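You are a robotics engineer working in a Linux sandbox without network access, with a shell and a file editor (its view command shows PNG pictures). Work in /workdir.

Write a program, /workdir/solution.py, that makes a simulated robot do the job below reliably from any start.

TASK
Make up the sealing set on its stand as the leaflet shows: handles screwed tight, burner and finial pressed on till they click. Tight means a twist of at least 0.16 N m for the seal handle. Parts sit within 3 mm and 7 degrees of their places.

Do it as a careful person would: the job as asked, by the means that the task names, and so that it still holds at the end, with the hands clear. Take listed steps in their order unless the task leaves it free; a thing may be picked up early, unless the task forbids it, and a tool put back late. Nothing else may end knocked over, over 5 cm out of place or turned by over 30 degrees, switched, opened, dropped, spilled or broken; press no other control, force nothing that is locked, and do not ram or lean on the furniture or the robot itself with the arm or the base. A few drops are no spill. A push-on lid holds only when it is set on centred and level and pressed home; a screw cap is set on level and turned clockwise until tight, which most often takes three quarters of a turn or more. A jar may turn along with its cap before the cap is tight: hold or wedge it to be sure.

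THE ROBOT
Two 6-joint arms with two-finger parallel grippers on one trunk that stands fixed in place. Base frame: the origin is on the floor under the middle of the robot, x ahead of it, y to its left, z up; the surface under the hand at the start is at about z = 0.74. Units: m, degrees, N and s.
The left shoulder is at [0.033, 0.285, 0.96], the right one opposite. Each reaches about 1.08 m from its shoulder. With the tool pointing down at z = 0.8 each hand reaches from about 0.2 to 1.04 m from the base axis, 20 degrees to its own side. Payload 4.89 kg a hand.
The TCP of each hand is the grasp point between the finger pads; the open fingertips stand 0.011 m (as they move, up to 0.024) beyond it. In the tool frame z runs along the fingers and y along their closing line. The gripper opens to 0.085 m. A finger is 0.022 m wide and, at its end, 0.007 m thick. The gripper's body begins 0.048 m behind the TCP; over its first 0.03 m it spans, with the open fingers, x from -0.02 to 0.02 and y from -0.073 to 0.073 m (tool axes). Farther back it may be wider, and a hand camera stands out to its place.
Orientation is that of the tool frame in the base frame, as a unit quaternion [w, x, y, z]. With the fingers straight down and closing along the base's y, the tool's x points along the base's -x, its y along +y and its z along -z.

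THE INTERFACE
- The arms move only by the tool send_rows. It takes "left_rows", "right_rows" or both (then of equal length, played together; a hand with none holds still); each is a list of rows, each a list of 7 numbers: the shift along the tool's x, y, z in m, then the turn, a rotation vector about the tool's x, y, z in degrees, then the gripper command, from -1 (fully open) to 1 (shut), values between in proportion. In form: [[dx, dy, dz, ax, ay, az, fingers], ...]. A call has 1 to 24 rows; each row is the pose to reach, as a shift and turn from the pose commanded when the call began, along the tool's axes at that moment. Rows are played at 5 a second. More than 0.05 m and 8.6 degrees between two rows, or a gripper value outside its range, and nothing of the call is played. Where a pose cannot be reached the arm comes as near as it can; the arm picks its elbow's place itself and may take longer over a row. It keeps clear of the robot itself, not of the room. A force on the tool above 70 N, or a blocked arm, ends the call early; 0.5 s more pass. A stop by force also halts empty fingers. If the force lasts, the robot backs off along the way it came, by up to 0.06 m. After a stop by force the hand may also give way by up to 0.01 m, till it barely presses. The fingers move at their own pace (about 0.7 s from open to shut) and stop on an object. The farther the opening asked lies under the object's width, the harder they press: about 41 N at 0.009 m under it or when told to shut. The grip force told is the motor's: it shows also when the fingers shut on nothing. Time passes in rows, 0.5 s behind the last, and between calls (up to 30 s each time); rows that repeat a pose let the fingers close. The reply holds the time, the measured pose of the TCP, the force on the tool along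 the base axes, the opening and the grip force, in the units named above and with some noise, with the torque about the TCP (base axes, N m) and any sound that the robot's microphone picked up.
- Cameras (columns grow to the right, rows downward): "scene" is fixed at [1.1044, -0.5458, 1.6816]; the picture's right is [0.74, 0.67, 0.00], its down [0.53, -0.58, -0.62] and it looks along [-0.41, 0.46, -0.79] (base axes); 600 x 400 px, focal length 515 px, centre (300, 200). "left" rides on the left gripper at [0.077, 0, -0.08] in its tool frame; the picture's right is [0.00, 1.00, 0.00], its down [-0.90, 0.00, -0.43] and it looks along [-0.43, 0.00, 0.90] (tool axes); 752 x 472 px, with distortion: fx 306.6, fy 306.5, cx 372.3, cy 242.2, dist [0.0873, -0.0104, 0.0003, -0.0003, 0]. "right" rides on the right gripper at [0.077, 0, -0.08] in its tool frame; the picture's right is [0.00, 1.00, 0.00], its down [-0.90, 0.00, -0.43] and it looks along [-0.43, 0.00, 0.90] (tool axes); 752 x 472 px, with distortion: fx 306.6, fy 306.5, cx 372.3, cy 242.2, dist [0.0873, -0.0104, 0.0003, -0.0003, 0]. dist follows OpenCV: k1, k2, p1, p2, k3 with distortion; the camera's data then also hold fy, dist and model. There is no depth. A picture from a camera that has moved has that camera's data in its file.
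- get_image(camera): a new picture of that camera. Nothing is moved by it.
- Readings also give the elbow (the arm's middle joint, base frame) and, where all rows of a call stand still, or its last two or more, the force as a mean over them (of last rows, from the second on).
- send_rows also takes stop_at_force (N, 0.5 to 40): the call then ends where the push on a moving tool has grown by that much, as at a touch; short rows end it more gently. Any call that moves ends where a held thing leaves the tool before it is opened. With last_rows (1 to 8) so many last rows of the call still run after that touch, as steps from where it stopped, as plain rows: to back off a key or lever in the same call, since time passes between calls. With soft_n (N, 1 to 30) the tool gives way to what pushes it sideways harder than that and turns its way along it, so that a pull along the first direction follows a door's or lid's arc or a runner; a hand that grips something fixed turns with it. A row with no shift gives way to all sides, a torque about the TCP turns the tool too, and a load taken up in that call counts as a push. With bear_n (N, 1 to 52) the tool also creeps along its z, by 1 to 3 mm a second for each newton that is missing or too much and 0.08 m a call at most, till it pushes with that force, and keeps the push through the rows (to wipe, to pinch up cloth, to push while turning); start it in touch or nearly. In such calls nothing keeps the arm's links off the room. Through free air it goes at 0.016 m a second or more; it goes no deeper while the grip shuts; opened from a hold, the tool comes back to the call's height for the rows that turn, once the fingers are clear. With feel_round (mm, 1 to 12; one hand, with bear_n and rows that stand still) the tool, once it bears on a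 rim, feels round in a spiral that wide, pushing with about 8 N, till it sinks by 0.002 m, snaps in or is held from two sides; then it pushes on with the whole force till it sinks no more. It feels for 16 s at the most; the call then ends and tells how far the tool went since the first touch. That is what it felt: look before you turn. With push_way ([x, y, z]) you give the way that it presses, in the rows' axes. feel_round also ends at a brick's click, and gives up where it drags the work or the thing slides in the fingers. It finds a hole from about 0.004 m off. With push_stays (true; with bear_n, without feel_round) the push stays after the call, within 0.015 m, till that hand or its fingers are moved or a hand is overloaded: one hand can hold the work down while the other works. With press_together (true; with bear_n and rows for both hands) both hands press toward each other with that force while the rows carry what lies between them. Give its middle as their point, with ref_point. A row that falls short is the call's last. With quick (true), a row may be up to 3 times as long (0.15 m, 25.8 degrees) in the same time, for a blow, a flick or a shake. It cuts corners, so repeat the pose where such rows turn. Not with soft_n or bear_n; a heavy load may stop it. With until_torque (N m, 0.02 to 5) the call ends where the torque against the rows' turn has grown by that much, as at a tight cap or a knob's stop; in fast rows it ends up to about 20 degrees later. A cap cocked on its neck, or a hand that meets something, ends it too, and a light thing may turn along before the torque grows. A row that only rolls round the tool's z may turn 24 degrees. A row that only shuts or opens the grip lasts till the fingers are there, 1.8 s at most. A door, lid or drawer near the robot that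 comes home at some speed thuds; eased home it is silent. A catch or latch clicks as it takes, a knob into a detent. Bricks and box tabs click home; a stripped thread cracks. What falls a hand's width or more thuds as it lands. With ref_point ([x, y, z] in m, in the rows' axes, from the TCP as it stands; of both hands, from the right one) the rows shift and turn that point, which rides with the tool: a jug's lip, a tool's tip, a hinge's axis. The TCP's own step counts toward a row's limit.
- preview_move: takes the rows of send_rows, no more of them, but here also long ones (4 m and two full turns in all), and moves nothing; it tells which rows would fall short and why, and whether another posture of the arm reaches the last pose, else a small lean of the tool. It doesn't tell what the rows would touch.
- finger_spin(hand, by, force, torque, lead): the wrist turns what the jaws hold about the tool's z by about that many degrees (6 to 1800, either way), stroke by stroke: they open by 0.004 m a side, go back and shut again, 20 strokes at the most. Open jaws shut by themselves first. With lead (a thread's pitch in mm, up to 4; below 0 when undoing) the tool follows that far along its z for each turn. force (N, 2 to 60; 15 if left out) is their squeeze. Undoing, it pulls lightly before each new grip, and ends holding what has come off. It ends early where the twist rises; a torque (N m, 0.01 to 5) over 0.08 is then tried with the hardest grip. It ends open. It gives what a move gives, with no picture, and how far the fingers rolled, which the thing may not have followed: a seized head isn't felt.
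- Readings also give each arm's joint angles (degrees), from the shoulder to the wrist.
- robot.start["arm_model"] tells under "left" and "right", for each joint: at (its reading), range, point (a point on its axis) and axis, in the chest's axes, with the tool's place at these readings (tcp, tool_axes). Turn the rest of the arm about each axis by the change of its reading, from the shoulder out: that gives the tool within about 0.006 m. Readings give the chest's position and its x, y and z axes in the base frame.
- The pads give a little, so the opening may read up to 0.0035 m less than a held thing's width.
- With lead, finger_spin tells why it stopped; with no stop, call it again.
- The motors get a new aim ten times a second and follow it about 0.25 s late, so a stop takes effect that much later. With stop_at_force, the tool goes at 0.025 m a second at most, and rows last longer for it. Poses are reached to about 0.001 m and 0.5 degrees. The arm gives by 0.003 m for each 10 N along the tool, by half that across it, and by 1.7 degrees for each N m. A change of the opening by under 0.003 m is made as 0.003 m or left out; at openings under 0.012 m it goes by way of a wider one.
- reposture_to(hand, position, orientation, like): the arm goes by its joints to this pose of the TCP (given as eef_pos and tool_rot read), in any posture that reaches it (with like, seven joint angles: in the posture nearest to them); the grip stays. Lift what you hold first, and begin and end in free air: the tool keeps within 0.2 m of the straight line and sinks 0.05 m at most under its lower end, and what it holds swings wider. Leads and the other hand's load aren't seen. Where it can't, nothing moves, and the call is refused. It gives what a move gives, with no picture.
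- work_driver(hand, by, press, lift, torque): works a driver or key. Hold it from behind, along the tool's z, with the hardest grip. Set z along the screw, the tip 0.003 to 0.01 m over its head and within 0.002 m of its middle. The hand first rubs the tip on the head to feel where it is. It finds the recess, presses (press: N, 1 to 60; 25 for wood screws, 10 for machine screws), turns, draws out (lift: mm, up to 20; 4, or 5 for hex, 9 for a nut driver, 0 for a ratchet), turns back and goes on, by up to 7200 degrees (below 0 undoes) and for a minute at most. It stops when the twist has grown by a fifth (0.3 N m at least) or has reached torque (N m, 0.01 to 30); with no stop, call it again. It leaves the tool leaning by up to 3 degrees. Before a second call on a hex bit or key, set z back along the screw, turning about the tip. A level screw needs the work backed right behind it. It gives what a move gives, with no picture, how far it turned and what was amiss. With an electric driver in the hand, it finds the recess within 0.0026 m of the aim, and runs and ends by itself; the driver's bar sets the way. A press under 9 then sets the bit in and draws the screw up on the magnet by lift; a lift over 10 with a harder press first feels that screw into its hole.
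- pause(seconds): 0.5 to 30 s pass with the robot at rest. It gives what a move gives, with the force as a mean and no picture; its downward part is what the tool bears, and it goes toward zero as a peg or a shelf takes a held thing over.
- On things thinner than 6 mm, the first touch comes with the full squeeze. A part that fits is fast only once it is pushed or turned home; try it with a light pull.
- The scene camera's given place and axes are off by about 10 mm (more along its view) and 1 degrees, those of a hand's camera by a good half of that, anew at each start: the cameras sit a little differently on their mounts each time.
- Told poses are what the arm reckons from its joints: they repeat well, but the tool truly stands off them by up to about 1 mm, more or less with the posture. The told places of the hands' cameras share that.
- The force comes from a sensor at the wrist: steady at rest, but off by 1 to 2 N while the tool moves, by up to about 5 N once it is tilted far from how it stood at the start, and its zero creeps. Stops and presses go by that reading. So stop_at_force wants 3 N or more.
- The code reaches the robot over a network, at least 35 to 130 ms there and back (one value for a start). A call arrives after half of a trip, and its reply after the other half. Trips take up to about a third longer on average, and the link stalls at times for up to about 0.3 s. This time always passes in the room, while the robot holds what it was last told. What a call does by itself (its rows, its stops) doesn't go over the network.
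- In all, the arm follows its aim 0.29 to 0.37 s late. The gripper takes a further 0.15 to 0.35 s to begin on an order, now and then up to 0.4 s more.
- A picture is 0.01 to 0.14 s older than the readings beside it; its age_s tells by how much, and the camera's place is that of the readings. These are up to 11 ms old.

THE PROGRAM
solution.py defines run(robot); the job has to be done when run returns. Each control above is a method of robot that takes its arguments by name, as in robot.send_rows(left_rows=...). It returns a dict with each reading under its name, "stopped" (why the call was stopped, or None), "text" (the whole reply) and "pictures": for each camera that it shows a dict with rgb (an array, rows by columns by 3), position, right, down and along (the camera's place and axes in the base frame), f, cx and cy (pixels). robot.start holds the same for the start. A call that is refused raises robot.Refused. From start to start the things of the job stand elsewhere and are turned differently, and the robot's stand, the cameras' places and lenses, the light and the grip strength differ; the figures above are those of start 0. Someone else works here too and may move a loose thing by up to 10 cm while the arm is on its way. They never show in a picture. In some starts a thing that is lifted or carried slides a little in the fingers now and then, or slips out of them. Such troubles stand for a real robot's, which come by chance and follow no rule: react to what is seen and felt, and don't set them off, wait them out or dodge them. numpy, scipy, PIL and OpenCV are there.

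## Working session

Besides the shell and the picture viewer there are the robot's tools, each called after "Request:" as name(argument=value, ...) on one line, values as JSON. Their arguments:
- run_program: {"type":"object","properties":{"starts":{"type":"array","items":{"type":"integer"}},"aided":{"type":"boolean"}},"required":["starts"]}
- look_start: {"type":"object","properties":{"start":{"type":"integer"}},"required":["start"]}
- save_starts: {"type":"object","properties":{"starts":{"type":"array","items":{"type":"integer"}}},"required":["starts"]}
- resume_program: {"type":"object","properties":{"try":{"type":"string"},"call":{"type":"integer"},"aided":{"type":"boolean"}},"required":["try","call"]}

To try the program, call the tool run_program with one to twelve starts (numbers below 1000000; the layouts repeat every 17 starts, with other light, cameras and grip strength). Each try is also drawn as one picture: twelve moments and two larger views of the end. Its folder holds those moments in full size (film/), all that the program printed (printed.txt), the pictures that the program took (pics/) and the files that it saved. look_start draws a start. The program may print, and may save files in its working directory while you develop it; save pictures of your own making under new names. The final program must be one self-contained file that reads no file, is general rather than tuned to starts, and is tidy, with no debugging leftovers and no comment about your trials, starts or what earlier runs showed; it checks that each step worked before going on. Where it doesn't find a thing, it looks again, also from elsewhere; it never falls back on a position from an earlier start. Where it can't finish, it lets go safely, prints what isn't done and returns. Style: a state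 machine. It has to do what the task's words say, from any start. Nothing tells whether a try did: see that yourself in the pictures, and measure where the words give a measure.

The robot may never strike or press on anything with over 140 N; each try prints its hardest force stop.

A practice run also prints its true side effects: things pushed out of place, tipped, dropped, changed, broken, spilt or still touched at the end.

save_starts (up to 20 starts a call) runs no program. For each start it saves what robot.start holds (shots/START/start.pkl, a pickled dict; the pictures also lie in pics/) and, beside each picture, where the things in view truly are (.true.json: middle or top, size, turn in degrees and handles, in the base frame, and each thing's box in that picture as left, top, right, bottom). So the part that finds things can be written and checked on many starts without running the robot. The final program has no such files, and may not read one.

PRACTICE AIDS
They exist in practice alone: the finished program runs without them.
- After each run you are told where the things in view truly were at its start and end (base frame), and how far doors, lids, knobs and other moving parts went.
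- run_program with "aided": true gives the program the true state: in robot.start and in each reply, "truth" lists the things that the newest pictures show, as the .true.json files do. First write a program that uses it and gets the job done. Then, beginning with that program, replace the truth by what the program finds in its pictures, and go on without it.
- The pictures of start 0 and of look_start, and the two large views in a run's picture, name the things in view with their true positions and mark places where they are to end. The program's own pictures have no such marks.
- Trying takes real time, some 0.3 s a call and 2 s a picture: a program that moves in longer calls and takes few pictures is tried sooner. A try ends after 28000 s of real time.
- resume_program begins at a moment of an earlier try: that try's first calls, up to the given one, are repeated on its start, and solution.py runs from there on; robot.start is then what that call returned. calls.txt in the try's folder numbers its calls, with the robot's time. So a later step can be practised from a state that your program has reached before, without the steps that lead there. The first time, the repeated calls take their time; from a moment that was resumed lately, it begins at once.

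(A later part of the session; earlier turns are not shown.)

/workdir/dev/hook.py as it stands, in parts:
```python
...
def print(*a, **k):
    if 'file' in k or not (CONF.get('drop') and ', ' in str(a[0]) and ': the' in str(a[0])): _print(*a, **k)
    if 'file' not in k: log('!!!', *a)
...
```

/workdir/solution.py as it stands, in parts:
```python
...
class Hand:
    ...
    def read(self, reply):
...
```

Request:
run_program(starts=[866229,160856,847624,565664,419399,373981,281493,320705,645784,678072,352779,958731])

```text
start 866229: the program ran to its end; ended at 1268 s after 566 calls; force stops 0; side effects: none; picture: runs/032_start866229/film.png
truly, at the start (base frame, m): sealing stand middle [0.741, -0.044, 0.777], turned 24.0 degrees; seal die middle [0.753, -0.356, 0.769], turned 96.0 degrees; seal ferrule middle [0.687, -0.356, 0.751], turned 90.0 degrees; seal die middle [0.753, -0.296, 0.769], turned 85.0 degrees; seal ferrule middle [0.687, -0.296, 0.751], turned 90.0 degrees; seal die middle [0.753, -0.236, 0.769], turned 93.0 degrees; seal ferrule middle [0.687, -0.236, 0.751], turned 90.0 degrees; spirit lamp middle [0.666, 0.181, 0.769], turned 90.0 degrees; lamp snuffer middle [0.666, 0.301, 0.758], turned 90.0 degrees; ribbon spool middle [0.744, 0.248, 0.753], turned 90.0 degrees; ribbon spool middle [0.747, 0.364, 0.748], turned 24.0 degrees; wax baton middle [0.595, 0.302, 0.79], turned 90.0 degrees; wax baton middle [0.595, 0.218, 0.79], turned 90.0 degrees; wax baton middle [0.595, 0.176, 0.79], turned 90.0 degrees; wax baton middle [0.595, 0.26, 0.79], turned 90.0 degrees; seal handle middle [0.619, -0.356, 0.779], turned 90.0 degrees
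truly, at the end (base frame, m): sealing stand middle [0.741, -0.044, 0.777], turned 24.0 degrees; seal die middle [0.747, 0.008, 0.778], turned 111.0 degrees; seal ferrule middle [0.69, -0.018, 0.786], turned 114.0 degrees; seal die middle [0.69, -0.018, 0.778], turned 112.0 degrees; seal ferrule middle [0.747, 0.008, 0.786], turned 127.0 degrees; seal die middle [0.634, -0.043, 0.778], turned 111.0 degrees; seal ferrule middle [0.634, -0.043, 0.786], turned 112.0 degrees; spirit lamp middle [0.809, 0.034, 0.778], turned 84.0 degrees; lamp snuffer middle [0.808, 0.034, 0.821], turned 69.0 degrees; ribbon spool middle [0.839, -0.047, 0.776], turned 69.0 degrees; ribbon spool middle [0.839, -0.047, 0.793], turned 93.0 degrees; wax baton middle [0.709, -0.113, 0.799], turned 24.0 degrees; wax baton middle [0.671, -0.13, 0.799], turned 24.0 degrees; wax baton middle [0.747, -0.096, 0.799], turned 114.0 degrees; wax baton middle [0.786, -0.079, 0.799], turned 114.0 degrees; seal handle middle [0.634, -0.043, 0.826], turned -88.0 degrees
handle 2, GRASP: the right arm did not get there, stopped in row 5 (right hand): the held thing left the tool
handle 2, CARRY: the left arm did not get there, stopped in row 5 (left hand): the held thing left the tool
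The sealing set is made up.

start 160856: the program ran to its end; ended at 1006 s after 469 calls; force stops 0; side effects: none; picture: runs/032_start160856/film.png
truly, at the start (base frame, m): sealing stand middle [0.723, -0.044, 0.777], turned 73.0 degrees; seal die middle [0.718, -0.375, 0.769], turned 83.0 degrees; seal ferrule middle [0.654, -0.36, 0.751], turned 77.0 degrees; seal die middle [0.731, -0.317, 0.769], turned 72.0 degrees; seal ferrule middle [0.646, -0.293, 0.751], turned -13.0 degrees; seal die middle [0.745, -0.258, 0.769], turned 80.0 degrees; seal ferrule middle [0.68, -0.243, 0.751], turned 77.0 degrees; spirit lamp middle [0.738, 0.157, 0.769], turned -43.0 degrees; lamp snuffer middle [0.778, 0.285, 0.758], turned 77.0 degrees; ribbon spool middle [0.843, 0.216, 0.753], turned 77.0 degrees; ribbon spool middle [0.827, 0.149, 0.753], turned 77.0 degrees; wax baton middle [0.709, 0.302, 0.79], turned 77.0 degrees; wax baton middle [0.691, 0.22, 0.79], turned 77.0 degrees; wax baton middle [0.681, 0.179, 0.79], turned 77.0 degrees; wax baton middle [0.7, 0.261, 0.79], turned 77.0 degrees; seal handle middle [0.587, -0.345, 0.779], turned 77.0 degrees
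truly, at the end (base frame, m): sealing stand middle [0.723, -0.044, 0.777], turned 73.0 degrees; seal die middle [0.651, -0.124, 0.778], turned 70.0 degrees; seal ferrule middle [0.688, -0.005, 0.786], turned 91.0 degrees; seal die middle [0.688, -0.006, 0.778], turned 71.0 degrees; seal ferrule middle [0.651, -0.124, 0.786], turned -13.0 degrees; seal die middle [0.67, -0.065, 0.778], turned 70.0 degrees; seal ferrule middle [0.669, -0.065, 0.786], turned 75.0 degrees; spirit lamp middle [0.71, 0.058, 0.778], turned -48.0 degrees; lamp snuffer middle [0.709, 0.058, 0.821], turned 60.0 degrees; ribbon spool middle [0.79, 0.029, 0.776], turned 75.0 degrees; ribbon spool middle [0.789, 0.028, 0.793], turned 75.0 degrees; wax baton middle [0.742, -0.155, 0.799], turned -17.0 degrees; wax baton middle [0.754, -0.113, 0.799], turned -107.0 degrees; wax baton middle [0.766, -0.074, 0.799], turned -17.0 degrees; wax baton middle [0.779, -0.034, 0.799], turned -17.0 degrees; seal handle middle [0.67, -0.065, 0.826], turned -117.0 degrees
die 2, CARRY: the right arm did not get there, stopped in row 7 (right hand): the held thing left the tool
lamp, CARRY: the right arm did not get there, stopped in row 9 (right hand): the held thing left the tool
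The sealing set is made up.

start 847624: the program ran to its end; ended at 950 s after 440 calls; force stops 0; side effects: none; picture: runs/032_start847624/film.png
truly, at the start (base frame, m): sealing stand middle [0.717, -0.11, 0.777], turned 78.0 degrees; seal die middle [0.728, -0.436, 0.769], turned 86.0 degrees; seal ferrule middle [0.663, -0.424, 0.751], turned 80.0 degrees; seal die middle [0.738, -0.377, 0.769], turned 75.0 degrees; seal ferrule middle [0.673, -0.365, 0.751], turned 80.0 degrees; seal die middle [0.749, -0.318, 0.769], turned 83.0 degrees; seal ferrule middle [0.71, -0.299, 0.751], turned -34.0 degrees; spirit lamp middle [0.735, 0.108, 0.769], turned 80.0 degrees; lamp snuffer middle [0.756, 0.227, 0.758], turned 80.0 degrees; ribbon spool middle [0.891, 0.283, 0.748], turned -173.0 degrees; ribbon spool middle [0.811, 0.093, 0.753], turned 80.0 degrees; wax baton middle [0.686, 0.24, 0.79], turned 80.0 degrees; wax baton middle [0.671, 0.157, 0.79], turned 80.0 degrees; wax baton middle [0.664, 0.116, 0.79], turned 80.0 degrees; wax baton middle [0.679, 0.199, 0.79], turned 80.0 degrees; seal handle middle [0.596, -0.412, 0.779], turned 80.0 degrees
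truly, at the end (base frame, m): sealing stand middle [0.717, -0.11, 0.777], turned 78.0 degrees; seal die middle [0.678, -0.075, 0.778], turned 76.0 degrees; seal ferrule middle [0.654, -0.197, 0.786], turned 97.0 degrees; seal die middle [0.666, -0.136, 0.778], turned 76.0 degrees; seal ferrule middle [0.666, -0.136, 0.786], turned 100.0 degrees; seal die middle [0.653, -0.196, 0.778], turned 76.0 degrees; seal ferrule middle [0.678, -0.075, 0.786], turned -96.0 degrees; spirit lamp middle [0.694, -0.01, 0.778], turned 84.0 degrees; lamp snuffer middle [0.694, -0.009, 0.821], turned 53.0 degrees; ribbon spool middle [0.777, -0.032, 0.776], turned 116.0 degrees; ribbon spool middle [0.777, -0.032, 0.793], turned 68.0 degrees; wax baton middle [0.754, -0.177, 0.799], turned 79.0 degrees; wax baton middle [0.747, -0.217, 0.799], turned -11.0 degrees; wax baton middle [0.764, -0.136, 0.799], turned 169.0 degrees; wax baton middle [0.772, -0.094, 0.799], turned 169.0 degrees; seal handle middle [0.653, -0.196, 0.826], turned -101.0 degrees
The sealing set is made up.

start 565664: the program ran to its end; ended at 913 s after 429 calls; force stops 0; side effects: none; picture: runs/032_start565664/film.png
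truly, at the start (base frame, m): sealing stand middle [0.761, -0.037, 0.777], turned 83.0 degrees; seal die middle [0.755, -0.365, 0.769], turned 85.0 degrees; seal ferrule middle [0.691, -0.352, 0.751], turned 79.0 degrees; seal die middle [0.76, -0.232, 0.769], turned -151.0 degrees; seal ferrule middle [0.702, -0.294, 0.751], turned 79.0 degrees; seal die middle [0.805, -0.233, 0.769], turned -103.0 degrees; seal ferrule middle [0.714, -0.235, 0.751], turned 79.0 degrees; spirit lamp middle [0.772, 0.179, 0.769], turned 79.0 degrees; lamp snuffer middle [0.795, 0.297, 0.758], turned 79.0 degrees; ribbon spool middle [0.949, 0.352, 0.748], turned 33.0 degrees; ribbon spool middle [0.848, 0.162, 0.753], turned 79.0 degrees; wax baton middle [0.725, 0.311, 0.79], turned 79.0 degrees; wax baton middle [0.709, 0.229, 0.79], turned 79.0 degrees; wax baton middle [0.701, 0.187, 0.79], turned 79.0 degrees; wax baton middle [0.717, 0.27, 0.79], turned 79.0 degrees; seal handle middle [0.624, -0.339, 0.779], turned 79.0 degrees
truly, at the end (base frame, m): sealing stand middle [0.761, -0.038, 0.777], turned 83.0 degrees; seal die middle [0.705, -0.13, 0.778], turned 81.0 degrees; seal ferrule middle [0.72, -0.006, 0.786], turned 99.0 degrees; seal die middle [0.719, -0.006, 0.778], turned 170.0 degrees; seal ferrule middle [0.704, -0.13, 0.786], turned 73.0 degrees; seal die middle [0.712, -0.068, 0.778], turned -100.0 degrees; seal ferrule middle [0.712, -0.068, 0.786], turned 99.0 degrees; spirit lamp middle [0.73, 0.06, 0.778], turned 44.0 degrees; lamp snuffer middle [0.73, 0.061, 0.821], turned 57.0 degrees; ribbon spool middle [0.814, 0.045, 0.776], turned -3.0 degrees; ribbon spool middle [0.814, 0.045, 0.793], turned 72.0 degrees; wax baton middle [0.804, -0.102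, 0.799], turned 83.0 degrees; wax baton middle [0.799, -0.143, 0.799], turned -7.0 degrees; wax baton middle [0.809, -0.059, 0.799], turned -7.0 degrees; wax baton middle [0.815, -0.017, 0.799], turned -7.0 degrees; seal handle middle [0.712, -0.068, 0.826], turned -109.0 degrees
The sealing set is made up.

start 419399: the program ran to its end; ended at 978 s after 431 calls; force stops 0; side effects: none; picture: runs/032_start419399/film.png
truly, at the start (base frame, m): sealing stand middle [0.792, 0.134, 0.777], turned -2.0 degrees; seal die middle [0.875, -0.141, 0.769], turned 107.0 degrees; seal ferrule middle [0.81, -0.153, 0.751], turned 101.0 degrees; seal die middle [0.864, -0.082, 0.769], turned 96.0 degrees; seal ferrule middle [0.799, -0.094, 0.751], turned 101.0 degrees; seal die middle [0.853, -0.023, 0.769], turned 104.0 degrees; seal ferrule middle [0.789, -0.035, 0.751], turned 101.0 degrees; spirit lamp middle [0.699, 0.367, 0.769], turned 18.0 degrees; lamp snuffer middle [0.669, 0.489, 0.758], turned 101.0 degrees; ribbon spool middle [0.755, 0.451, 0.753], turned 101.0 degrees; ribbon spool middle [0.768, 0.383, 0.753], turned 101.0 degrees; wax baton middle [0.599, 0.477, 0.79], turned 101.0 degrees; wax baton middle [0.614, 0.394, 0.79], turned 101.0 degrees; wax baton middle [0.622, 0.353, 0.79], turned 101.0 degrees; wax baton middle [0.606, 0.435, 0.79], turned 101.0 degrees; seal handle middle [0.743, -0.166, 0.779], turned 101.0 degrees
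truly, at the end (base frame, m): sealing stand middle [0.793, 0.134, 0.777], turned -2.0 degrees; seal die middle [0.82, 0.178, 0.778], turned 176.0 degrees; seal ferrule middle [0.821, 0.178, 0.786], turned 111.0 degrees; seal die middle [0.758, 0.18, 0.778], turned 86.0 degrees; seal ferrule middle [0.696, 0.181, 0.786], turned 111.0 degrees; seal die middle [0.696, 0.182, 0.778], turned 86.0 degrees; seal ferrule middle [0.758, 0.18, 0.786], turned 98.0 degrees; spirit lamp middle [0.888, 0.174, 0.778], turned 16.0 degrees; lamp snuffer middle [0.888, 0.174, 0.821], turned 84.0 degrees; ribbon spool middle [0.879, 0.089, 0.776], turned 69.0 degrees; ribbon spool middle [0.879, 0.089, 0.793], turned 69.0 degrees; wax baton middle [0.692, 0.088, 0.799], turned -2.0 degrees; wax baton middle [0.733, 0.086, 0.799], turned -2.0 degrees; wax baton middle [0.775, 0.084, 0.799], turned 89.0 degrees; wax baton middle [0.817, 0.083, 0.799], turned 89.0 degrees; seal handle middle [0.758, 0.18, 0.826], turned -81.0 degrees
The sealing set is made up.

start 373981: the program ran to its end; ended at 977 s after 439 calls; force stops 0; side effects: none; picture: runs/032_start373981/film.png
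truly, at the start (base frame, m): sealing stand middle [0.806, -0.039, 0.777], turned 7.0 degrees; seal die middle [0.83, -0.397, 0.769], turned 99.0 degrees; seal ferrule middle [0.764, -0.401, 0.751], turned 93.0 degrees; seal die middle [0.827, -0.337, 0.769], turned 88.0 degrees; seal ferrule middle [0.812, -0.269, 0.751], turned -146.0 degrees; seal die middle [0.682, -0.226, 0.764], turned 135.0 degrees; seal ferrule middle [0.759, -0.362, 0.751], turned 45.0 degrees; spirit lamp middle [0.714, 0.135, 0.769], turned 93.0 degrees; lamp snuffer middle [0.708, 0.254, 0.758], turned 93.0 degrees; ribbon spool middle [0.789, 0.206, 0.753], turned 93.0 degrees; ribbon spool middle [0.792, 0.137, 0.753], turned 93.0 degrees; wax baton middle [0.637, 0.252, 0.79], turned 93.0 degrees; wax baton middle [0.642, 0.168, 0.79], turned 93.0 degrees; wax baton middle [0.644, 0.126, 0.79], turned 93.0 degrees; wax baton middle [0.64, 0.21, 0.79], turned 93.0 degrees; seal handle middle [0.696, -0.404, 0.779], turned 93.0 degrees
truly, at the end (base frame, m): sealing stand middle [0.806, -0.039, 0.777], turned 7.0 degrees; seal die middle [0.826, 0.009, 0.778], turned 95.0 degrees; seal ferrule middle [0.703, -0.007, 0.786], turned 157.0 degrees; seal die middle [0.764, 0.001, 0.778], turned 95.0 degrees; seal ferrule middle [0.826, 0.009, 0.786], turned 159.0 degrees; seal die middle [0.703, -0.007, 0.778], turned -175.0 degrees; seal ferrule middle [0.764, 0.001, 0.786], turned 64.0 degrees; spirit lamp middle [0.894, 0.015, 0.778], turned 100.0 degrees; lamp snuffer middle [0.893, 0.015, 0.821], turned 73.0 degrees; ribbon spool middle [0.899, -0.07, 0.776], turned 70.0 degrees; ribbon spool middle [0.898, -0.07, 0.793], turned 89.0 degrees; wax baton middle [0.714, -0.102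, 0.799], turned 7.0 degrees; wax baton middle [0.755, -0.095, 0.799], turned 7.0 degrees; wax baton middle [0.797, -0.091, 0.799], turned 97.0 degrees; wax baton middle [0.838, -0.086, 0.799], turned 97.0 degrees; seal handle middle [0.764, 0.001, 0.826], turned -67.0 degrees
handle 3, CARRY: the right arm did not get there, stopped in row 6 (right hand): the held thing left the tool
The sealing set is made up.

start 281493: the program ran to its end; ended at 1072 s after 470 calls; force stops 0; side effects: none; picture: runs/032_start281493/film.png
truly, at the start (base frame, m): sealing stand middle [0.735, 0.039, 0.777], turned 90.0 degrees; seal die middle [0.82, -0.279, 0.769], turned 97.0 degrees; seal ferrule middle [0.754, -0.281, 0.751], turned 91.0 degrees; seal die middle [0.818, -0.219, 0.769], turned 86.0 degrees; seal ferrule middle [0.745, -0.194, 0.751], turned -91.0 degrees; seal die middle [0.817, -0.159, 0.769], turned 94.0 degrees; seal ferrule middle [0.767, -0.146, 0.751], turned -170.0 degrees; spirit lamp middle [0.719, 0.255, 0.769], turned 91.0 degrees; lamp snuffer middle [0.716, 0.375, 0.758], turned 91.0 degrees; ribbon spool middle [0.795, 0.324, 0.753], turned 91.0 degrees; ribbon spool middle [0.797, 0.255, 0.753], turned 91.0 degrees; wax baton middle [0.645, 0.375, 0.79], turned 91.0 degrees; wax baton middle [0.647, 0.291, 0.79], turned 91.0 degrees; wax baton middle [0.648, 0.249, 0.79], turned 91.0 degrees; wax baton middle [0.646, 0.333, 0.79], turned 91.0 degrees; seal handle middle [0.686, -0.283, 0.779], turned 91.0 degrees
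truly, at the end (base frame, m): sealing stand middle [0.734, 0.039, 0.777], turned 90.0 degrees; seal die middle [0.689, 0.003, 0.778], turned 87.0 degrees; seal ferrule middle [0.689, -0.06, 0.786], turned 103.0 degrees; seal die middle [0.689, 0.065, 0.778], turned 87.0 degrees; seal ferrule middle [0.69, 0.003, 0.786], turned -127.0 degrees; seal die middle [0.689, -0.059, 0.778], turned 87.0 degrees; seal ferrule middle [0.69, 0.064, 0.786], turned -97.0 degrees; spirit lamp middle [0.692, 0.132, 0.778], turned 48.0 degrees; lamp snuffer middle [0.693, 0.132, 0.821], turned 61.0 degrees; ribbon spool middle [0.777, 0.126, 0.776], turned 76.0 degrees; ribbon spool middle [0.777, 0.127, 0.793], turned 76.0 degrees; wax baton middle [0.784, -0.061, 0.799], turned -1.0 degrees; wax baton middle [0.784, -0.02, 0.799], turned 90.0 degrees; wax baton middle [0.784, 0.022, 0.799], turned -1.0 degrees; wax baton middle [0.785, 0.064, 0.799], turned 0.0 degrees; seal handle middle [0.689, 0.003, 0.826], turned -87.0 degrees
ferrule 3, APPROACH: there is less room for the fingers than there seemed to be
ferrule 3, PLAN: no part can be got at
lamp, APPROACH: the part is not where it was
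The sealing set is made up.

start 320705: the program ran to its end; ended at 1001 s after 470 calls; force stops 0; side effects: none; picture: runs/032_start320705/film.png
truly, at the start (base frame, m): sealing stand middle [0.759, -0.035, 0.777], turned -167.0 degrees; seal die middle [0.786, -0.354, 0.769], turned 94.0 degrees; seal ferrule middle [0.72, -0.352, 0.751], turned 88.0 degrees; seal die middle [0.788, -0.294, 0.769], turned 83.0 degrees; seal ferrule middle [0.706, -0.282, 0.751], turned -107.0 degrees; seal die middle [0.79, -0.234, 0.769], turned 91.0 degrees; seal ferrule middle [0.744, -0.245, 0.751], turned -104.0 degrees; spirit lamp middle [0.685, 0.187, 0.769], turned 176.0 degrees; lamp snuffer middle [0.711, 0.305, 0.758], turned 85.0 degrees; ribbon spool middle [0.798, 0.304, 0.753], turned -4.0 degrees; ribbon spool middle [0.778, 0.176, 0.753], turned 85.0 degrees; wax baton middle [0.64, 0.312, 0.79], turned 85.0 degrees; wax baton middle [0.633, 0.229, 0.79], turned 85.0 degrees; wax baton middle [0.629, 0.187, 0.79], turned 85.0 degrees; wax baton middle [0.637, 0.271, 0.79], turned 85.0 degrees; seal handle middle [0.652, -0.349, 0.779], turned 88.0 degrees
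truly, at the end (base frame, m): sealing stand middle [0.759, -0.035, 0.777], turned -167.0 degrees; seal die middle [0.804, -0.071, 0.778], turned 101.0 degrees; seal ferrule middle [0.804, -0.071, 0.786], turned 91.0 degrees; seal die middle [0.744, -0.085, 0.778], turned 11.0 degrees; seal ferrule middle [0.865, -0.057, 0.786], turned -104.0 degrees; seal die middle [0.865, -0.057, 0.778], turned 100.0 degrees; seal ferrule middle [0.744, -0.085, 0.786], turned 53.0 degrees; spirit lamp middle [0.678, -0.098, 0.778], turned 160.0 degrees; lamp snuffer middle [0.677, -0.097, 0.821], turned 50.0 degrees; ribbon spool middle [0.664, -0.014, 0.776], turned -111.0 degrees; ribbon spool middle [0.664, -0.013, 0.793], turned 52.0 degrees; wax baton middle [0.845, 0.036, 0.799], turned 13.0 degrees; wax baton middle [0.804, 0.027, 0.799], turned 12.0 degrees; wax baton middle [0.764, 0.018, 0.799], turned 103.0 degrees; wax baton middle [0.722, 0.007, 0.799], turned 104.0 degrees; seal handle middle [0.804, -0.071, 0.826], turned -102.0 degrees
die 2, CARRY: the right arm did not get there, stopped in row 9 (right hand): the held thing left the tool
ferrule 2, CARRY: the right arm did not get there, stopped in row 6 (right hand): the held thing left the tool
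The sealing set is made up.

start 645784: the program ran to its end; ended at 1198 s after 536 calls; force stops 0; side effects: none; picture: runs/032_start645784/film.png
truly, at the start (base frame, m): sealing stand middle [0.807, -0.044, 0.777], turned -163.0 degrees; seal die middle [0.898, -0.337, 0.769], turned 107.0 degrees; seal ferrule middle [0.833, -0.35, 0.751], turned 101.0 degrees; seal die middle [0.886, -0.278, 0.769], turned 96.0 degrees; seal ferrule middle [0.821, -0.291, 0.751], turned 101.0 degrees; seal die middle [0.886, -0.211, 0.769], turned 105.0 degrees; seal ferrule middle [0.785, -0.225, 0.751], turned -158.0 degrees; spirit lamp middle [0.709, 0.173, 0.769], turned 101.0 degrees; lamp snuffer middle [0.686, 0.291, 0.758], turned 101.0 degrees; ribbon spool middle [0.811, 0.418, 0.748], turned -10.0 degrees; ribbon spool middle [0.786, 0.186, 0.753], turned 101.0 degrees; wax baton middle [0.616, 0.279, 0.79], turned 101.0 degrees; wax baton middle [0.632, 0.196, 0.79], turned 101.0 degrees; wax baton middle [0.64, 0.155, 0.79], turned 101.0 degrees; wax baton middle [0.624, 0.237, 0.79], turned 101.0 degrees; seal handle middle [0.766, -0.363, 0.779], turned 101.0 degrees
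truly, at the end (base frame, m): sealing stand middle [0.807, -0.044, 0.777], turned -163.0 degrees; seal die middle [0.795, -0.094, 0.778], turned 107.0 degrees; seal ferrule middle [0.855, -0.076, 0.786], turned 116.0 degrees; seal die middle [0.914, -0.058, 0.778], turned 106.0 degrees; seal ferrule middle [0.915, -0.059, 0.786], turned 115.0 degrees; seal die middle [0.855, -0.076, 0.778], turned 105.0 degrees; seal ferrule middle [0.796, -0.094, 0.786], turned -157.0 degrees; spirit lamp middle [0.73, -0.112, 0.778], turned 88.0 degrees; lamp snuffer middle [0.731, -0.112, 0.821], turned 73.0 degrees; ribbon spool middle [0.71, -0.028, 0.776], turned -52.0 degrees; ribbon spool middle [0.711, -0.029, 0.793], turned 74.0 degrees; wax baton middle [0.889, 0.034, 0.799], turned -163.0 degrees; wax baton middle [0.848, 0.021, 0.799], turned -163.0 degrees; wax baton middle [0.808, 0.009, 0.799], turned 106.0 degrees; wax baton middle [0.768, -0.004, 0.799], turned 107.0 degrees; seal handle middle [0.855, -0.076, 0.826], turned -88.0 degrees
The sealing set is made up.

start 678072: the program ran to its end; ended at 899 s after 429 calls; force stops 0; side effects: none; picture: runs/032_start678072/film.png
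truly, at the start (base frame, m): sealing stand middle [0.695, -0.08, 0.777], turned 83.0 degrees; seal die middle [0.721, -0.411, 0.769], turned 89.0 degrees; seal ferrule middle [0.655, -0.402, 0.751], turned 83.0 degrees; seal die middle [0.728, -0.351, 0.769], turned 78.0 degrees; seal ferrule middle [0.689, -0.316, 0.751], turned -21.0 degrees; seal die middle [0.735, -0.291, 0.769], turned 86.0 degrees; seal ferrule middle [0.791, -0.237, 0.746], turned 87.0 degrees; spirit lamp middle [0.685, 0.126, 0.769], turned 172.0 degrees; lamp snuffer middle [0.714, 0.258, 0.758], turned 82.0 degrees; ribbon spool middle [0.784, 0.194, 0.753], turned 82.0 degrees; ribbon spool middle [0.796, 0.254, 0.753], turned 91.0 degrees; wax baton middle [0.644, 0.269, 0.79], turned 82.0 degrees; wax baton middle [0.632, 0.186, 0.79], turned 82.0 degrees; wax baton middle [0.626, 0.144, 0.79], turned 82.0 degrees; wax baton middle [0.638, 0.227, 0.79], turned 82.0 degrees; seal handle middle [0.588, -0.394, 0.779], turned 83.0 degrees
truly, at the end (base frame, m): sealing stand middle [0.695, -0.08, 0.777], turned 83.0 degrees; seal die middle [0.646, -0.11, 0.778], turned 170.0 degrees; seal ferrule middle [0.646, -0.11, 0.786], turned 118.0 degrees; seal die middle [0.654, -0.049, 0.778], turned 80.0 degrees; seal ferrule middle [0.638, -0.171, 0.786], turned -16.0 degrees; seal die middle [0.638, -0.172, 0.778], turned 80.0 degrees; seal ferrule middle [0.654, -0.048, 0.786], turned 18.0 degrees; spirit lamp middle [0.665, 0.019, 0.778], turned 179.0 degrees; lamp snuffer middle [0.665, 0.02, 0.821], turned 59.0 degrees; ribbon spool middle [0.748, 0.003, 0.776], turned 31.0 degrees; ribbon spool middle [0.748, 0.002, 0.793], turned -5.0 degrees; wax baton middle [0.737, -0.144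, 0.799], turned -97.0 degrees; wax baton middle [0.732, -0.185, 0.799], turned 173.0 degrees; wax baton middle [0.742, -0.102, 0.799], turned -7.0 degrees; wax baton middle [0.747, -0.06, 0.799], turned -7.0 degrees; seal handle middle [0.638, -0.172, 0.826], turned -97.0 degrees
die 2, GRASP: the right arm did not get there, stopped in row 5 (right hand): the held thing left the tool
The sealing set is made up.

start 352779: the program ran to its end; ended at 893 s after 428 calls; force stops 0; side effects: none; picture: runs/032_start352779/film.png
truly, at the start (base frame, m): sealing stand middle [0.745, -0.02, 0.777], turned 81.0 degrees; seal die middle [0.761, -0.351, 0.769], turned 87.0 degrees; seal ferrule middle [0.696, -0.341, 0.751], turned 81.0 degrees; seal die middle [0.626, -0.29, 0.769], turned 174.0 degrees; seal ferrule middle [0.844, -0.181, 0.746], turned -9.0 degrees; seal die middle [0.76, -0.233, 0.769], turned 179.0 degrees; seal ferrule middle [0.719, -0.199, 0.751], turned 171.0 degrees; spirit lamp middle [0.744, 0.181, 0.769], turned 83.0 degrees; lamp snuffer middle [0.758, 0.3, 0.758], turned 83.0 degrees; ribbon spool middle [0.881, 0.398, 0.748], turned -129.0 degrees; ribbon spool middle [0.821, 0.17, 0.753], turned 83.0 degrees; wax baton middle [0.687, 0.309, 0.79], turned 83.0 degrees; wax baton middle [0.678, 0.225, 0.79], turned 83.0 degrees; wax baton middle [0.673, 0.184, 0.79], turned 83.0 degrees; wax baton middle [0.682, 0.267, 0.79], turned 83.0 degrees; seal handle middle [0.629, -0.331, 0.779], turned 81.0 degrees
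truly, at the end (base frame, m): sealing stand middle [0.745, -0.02, 0.777], turned 81.0 degrees; seal die middle [0.686, -0.11, 0.778], turned 79.0 degrees; seal ferrule middle [0.686, -0.109, 0.786], turned 99.0 degrees; seal die middle [0.705, 0.013, 0.778], turned 79.0 degrees; seal ferrule middle [0.695, -0.048, 0.786], turned -5.0 degrees; seal die middle [0.695, -0.048, 0.778], turned 169.0 degrees; seal ferrule middle [0.705, 0.013, 0.786], turned 114.0 degrees; spirit lamp middle [0.717, 0.079, 0.778], turned 46.0 degrees; lamp snuffer middle [0.717, 0.08, 0.821], turned 59.0 degrees; ribbon spool middle [0.801, 0.06, 0.776], turned -173.0 degrees; ribbon spool middle [0.8, 0.061, 0.793], turned 75.0 degrees; wax baton middle [0.779, -0.126, 0.799], turned -9.0 degrees; wax baton middle [0.786, -0.084, 0.799], turned 82.0 degrees; wax baton middle [0.792, -0.043, 0.799], turned -9.0 degrees; wax baton middle [0.799, -0.001, 0.799], turned -9.0 degrees; seal handle middle [0.686, -0.11, 0.826], turned -115.0 degrees
The sealing set is made up.

start 958731: the program ran to its end; ended at 918 s after 424 calls; force stops 0; side effects: none; picture: runs/032_start958731/film.png
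truly, at the start (base frame, m): sealing stand middle [0.709, 0.091, 0.777], turned -170.0 degrees; seal die middle [0.828, -0.224, 0.769], turned 108.0 degrees; seal ferrule middle [0.764, -0.237, 0.751], turned 102.0 degrees; seal die middle [0.694, -0.043, 0.764], turned -129.0 degrees; seal ferrule middle [0.84, -0.04, 0.746], turned -11.0 degrees; seal die middle [0.788, -0.027, 0.764], turned 128.0 degrees; seal ferrule middle [0.729, -0.101, 0.751], turned -171.0 degrees; spirit lamp middle [0.65, 0.212, 0.764], turned -81.0 degrees; lamp snuffer middle [0.609, 0.402, 0.758], turned 102.0 degrees; ribbon spool middle [0.696, 0.366, 0.753], turned 102.0 degrees; ribbon spool middle [0.649, 0.512, 0.748], turned 146.0 degrees; wax baton middle [0.539, 0.388, 0.79], turned 102.0 degrees; wax baton middle [0.556, 0.306, 0.79], turned 102.0 degrees; wax baton middle [0.565, 0.265, 0.79], turned 102.0 degrees; wax baton middle [0.548, 0.347, 0.79], turned 102.0 degrees; seal handle middle [0.697, -0.251, 0.779], turned 102.0 degrees
truly, at the end (base frame, m): sealing stand middle [0.709, 0.091, 0.777], turned -170.0 degrees; seal die middle [0.692, 0.042, 0.778], turned 98.0 degrees; seal ferrule middle [0.814, 0.064, 0.786], turned 124.0 degrees; seal die middle [0.814, 0.064, 0.778], turned -82.0 degrees; seal ferrule middle [0.753, 0.053, 0.786], turned -45.0 degrees; seal die middle [0.753, 0.054, 0.778], turned -171.0 degrees; seal ferrule middle [0.692, 0.042, 0.786], turned -74.0 degrees; spirit lamp middle [0.625, 0.032, 0.778], turned -116.0 degrees; lamp snuffer middle [0.626, 0.032, 0.821], turned 63.0 degrees; ribbon spool middle [0.614, 0.118, 0.776], turned 94.0 degrees; ribbon spool middle [0.614, 0.118, 0.793], turned 111.0 degrees; wax baton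 middle [0.758, 0.151, 0.799], turned 11.0 degrees; wax baton middle [0.799, 0.158, 0.799], turned -169.0 degrees; wax baton middle [0.717, 0.144, 0.799], turned 100.0 degrees; wax baton middle [0.675, 0.135, 0.799], turned 100.0 degrees; seal handle middle [0.753, 0.054, 0.826], turned -75.0 degrees
The sealing set is made up.
```

```bash
cd /workdir; cmp solution.py runs/032_start866229/solution.py && echo "solution.py is the file that ran"; python - <<'EOF'
import numpy as np,cv2,glob
T={866229:"741 -44 24|747 8 690 -18 690 -18 747 8 634 -43 634 -43 809 34 808 34 839 -47 839 -47 709 -113 671 -130 747 -96 786 -79 634 -43",
160856:"723 -44 73|651 -124 688 -5 688 -6 651 -124 670 -65 669 -65 710 58 709 58 790 29 789 28 742 -155 754 -113 766 -74 779 -34 670 -65",
847624:"717 -110 78|678 -75 654 -197 666 -136 666 -136 653 -196 678 -75 694 -10 694 -9 777 -32 777 -32 754 -177 747 -217 764 -136 772 -94 653 -196",
565664:"761 -38 83|705 -130 720 -6 719 -6 704 -130 712 -68 712 -68 730 60 730 61 814 45 814 45 804 -102 799 -143 809 -59 815 -17 712 -68",
419399:"793 134 -2|820 178 821 178 758 180 696 181 696 182 758 180 888 174 888 174 879 89 879 89 692 88 733 86 775 84 817 83 758 180",
373981:"806 -39 7|826 9 703 -7 764 1 826 9 703 -7 764 1 894 15 893 15 899 -70 898 -70 714 -102 755 -95 797 -91 838 -86 764 1",
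281493:"734 39 90|689 3 689 -60 689 65 690 3 689 -59 690 64 692 132 693 132 777 126 777 127 784 -61 784 -20 784 22 785 64 689 3",
320705:"759 -35 -167|804 -71 804 -71 744 -85 865 -57 865 -57 744 -85 678 -98 677 -97 664 -14 664 -13 845 36 804 27 764 18 722 7 804 -71",
645784:"807 -44 -163|795 -94 855 -76 914 -58 915 -59 855 -76 796 -94 730 -112 731 -112 710 -28 711 -29 889 34 848 21 808 9 768 -4 855 -76",
678072:"695 -80 83|646 -110 646 -110 654 -49 638 -171 638 -172 654 -48 665 19 665 20 748 3 748 2 737 -144 732 -185 742 -102 747 -60 638 -172",
352779:"745 -20 81|686 -110 686 -109 705 13 695 -48 695 -48 705 13 717 79 717 80 801 60 800 61 779 -126 786 -84 792 -43 799 -1 686 -110",
958731:"709 91 -170|692 42 814 64 814 64 753 53 753 54 692 42 625 32 626 32 614 118 614 118 758 151 799 158 717 144 675 135 753 54"}
P=np.array([(-98,45),(-36,45),(26,45),(94,43),(88,-42),(-100,-50),(-58,-50),(-16,-50),(26,-50)]); tiles=[]; row=[]
for s,t in T.items():
    a,b=t.split('|'); x,y,w=map(float,a.split()); w=np.radians(w); R=np.array([[np.cos(w),-np.sin(w)],[np.sin(w),np.cos(w)]])
    q=(np.array(b.split(),float).reshape(-1,2)-[x,y])@R
    row.append(float(np.linalg.norm(q[:,None]-P,axis=2).min(1).max().round(1)))
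    im=cv2.imread(sorted(glob.glob(f'runs/032_start{s}/pics/*.png'))[-2])[20:340,170:590].copy()
    cv2.putText(im,str(s),(4,18),0,.6,(255,0,255),2); tiles.append(im)
print('worst offsets mm',row)
cv2.imwrite('dev/img/end032.png',np.vstack([np.hstack(tiles[i:i+4]) for i in (0,4,8)]))
EOF
grep -c "left the tool" runs/032_start*/printed.txt | grep -v ':0'
```

```text
solution.py is the file that ran
worst offsets mm [1.5, 1.6, 2.2, 1.8, 1.5, 1.7, 2.2, 1.0, 1.7, 1.9, 1.3, 2.1]
runs/032_start160856/printed.txt:2
runs/032_start320705/printed.txt:2
runs/032_start373981/printed.txt:1
runs/032_start678072/printed.txt:1
runs/032_start866229/printed.txt:2
```

View /workdir/dev/img/end032.png

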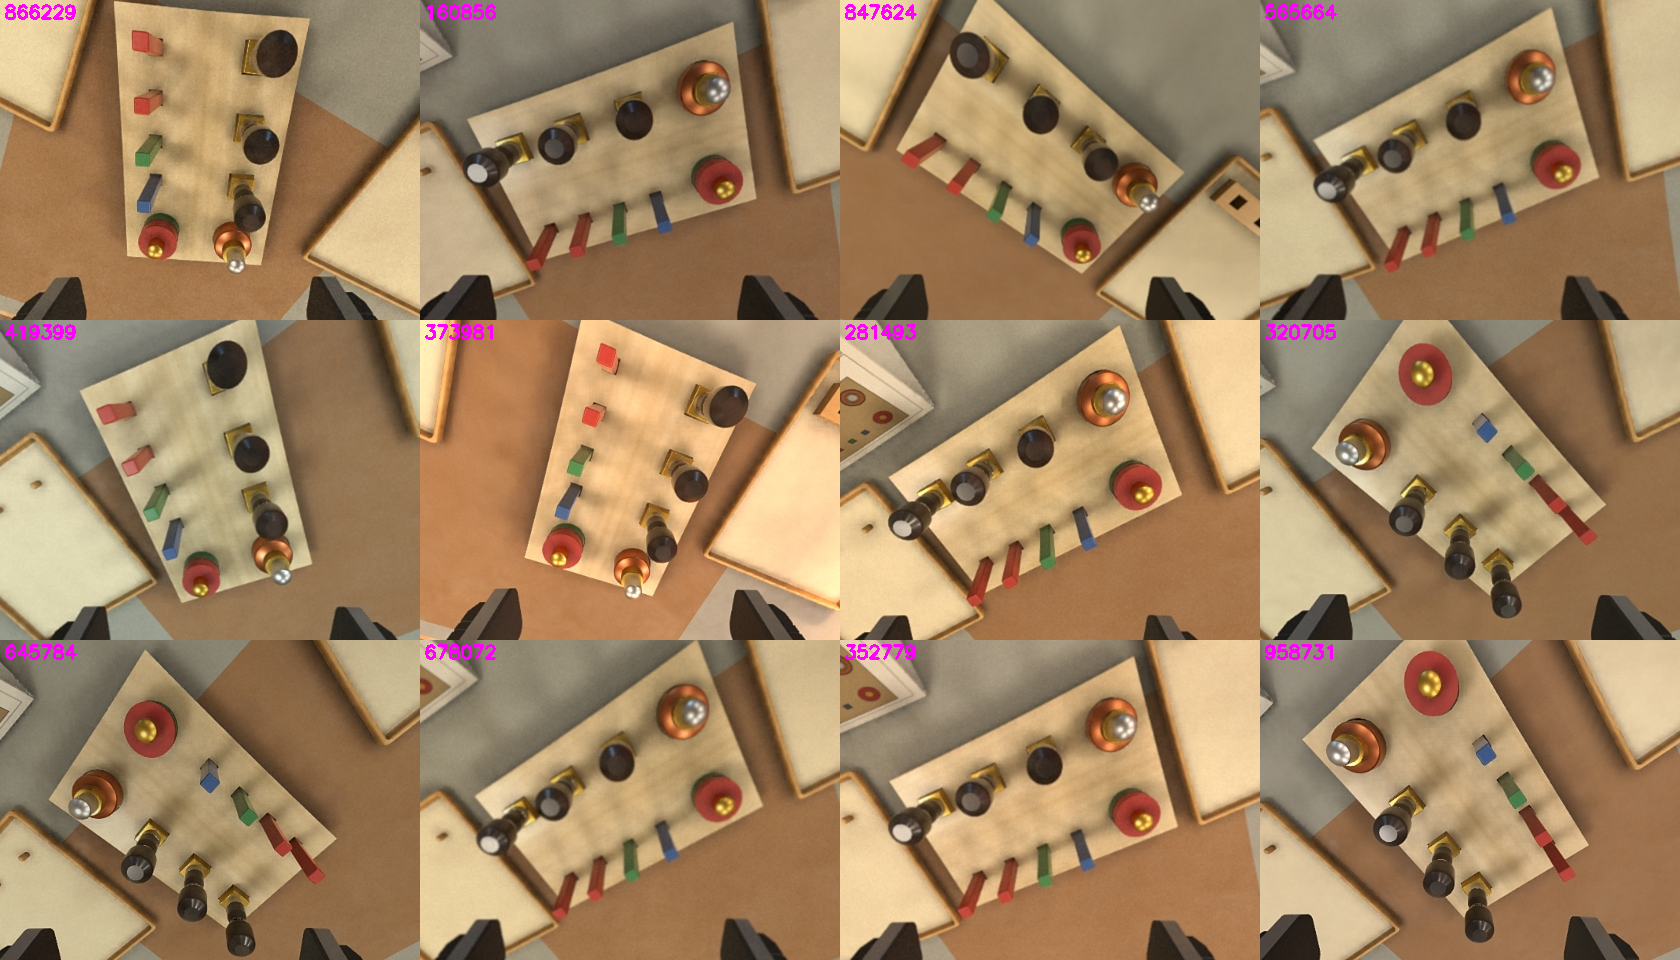

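```bash
cd /workdir && md5sum solution.py dev/solution_032.py && wc -l solution.py && python -c "import ast;ast.parse(open('solution.py').read());print('parses')" && grep -nE "open\(|pickle|np\.load|imread|imwrite|truth" solution.py | head
```

```text
ec81d0880b7a0aba303e988db16dd45a  solution.py
ec81d0880b7a0aba303e988db16dd45a  dev/solution_032.py
2244 solution.py
parses
```

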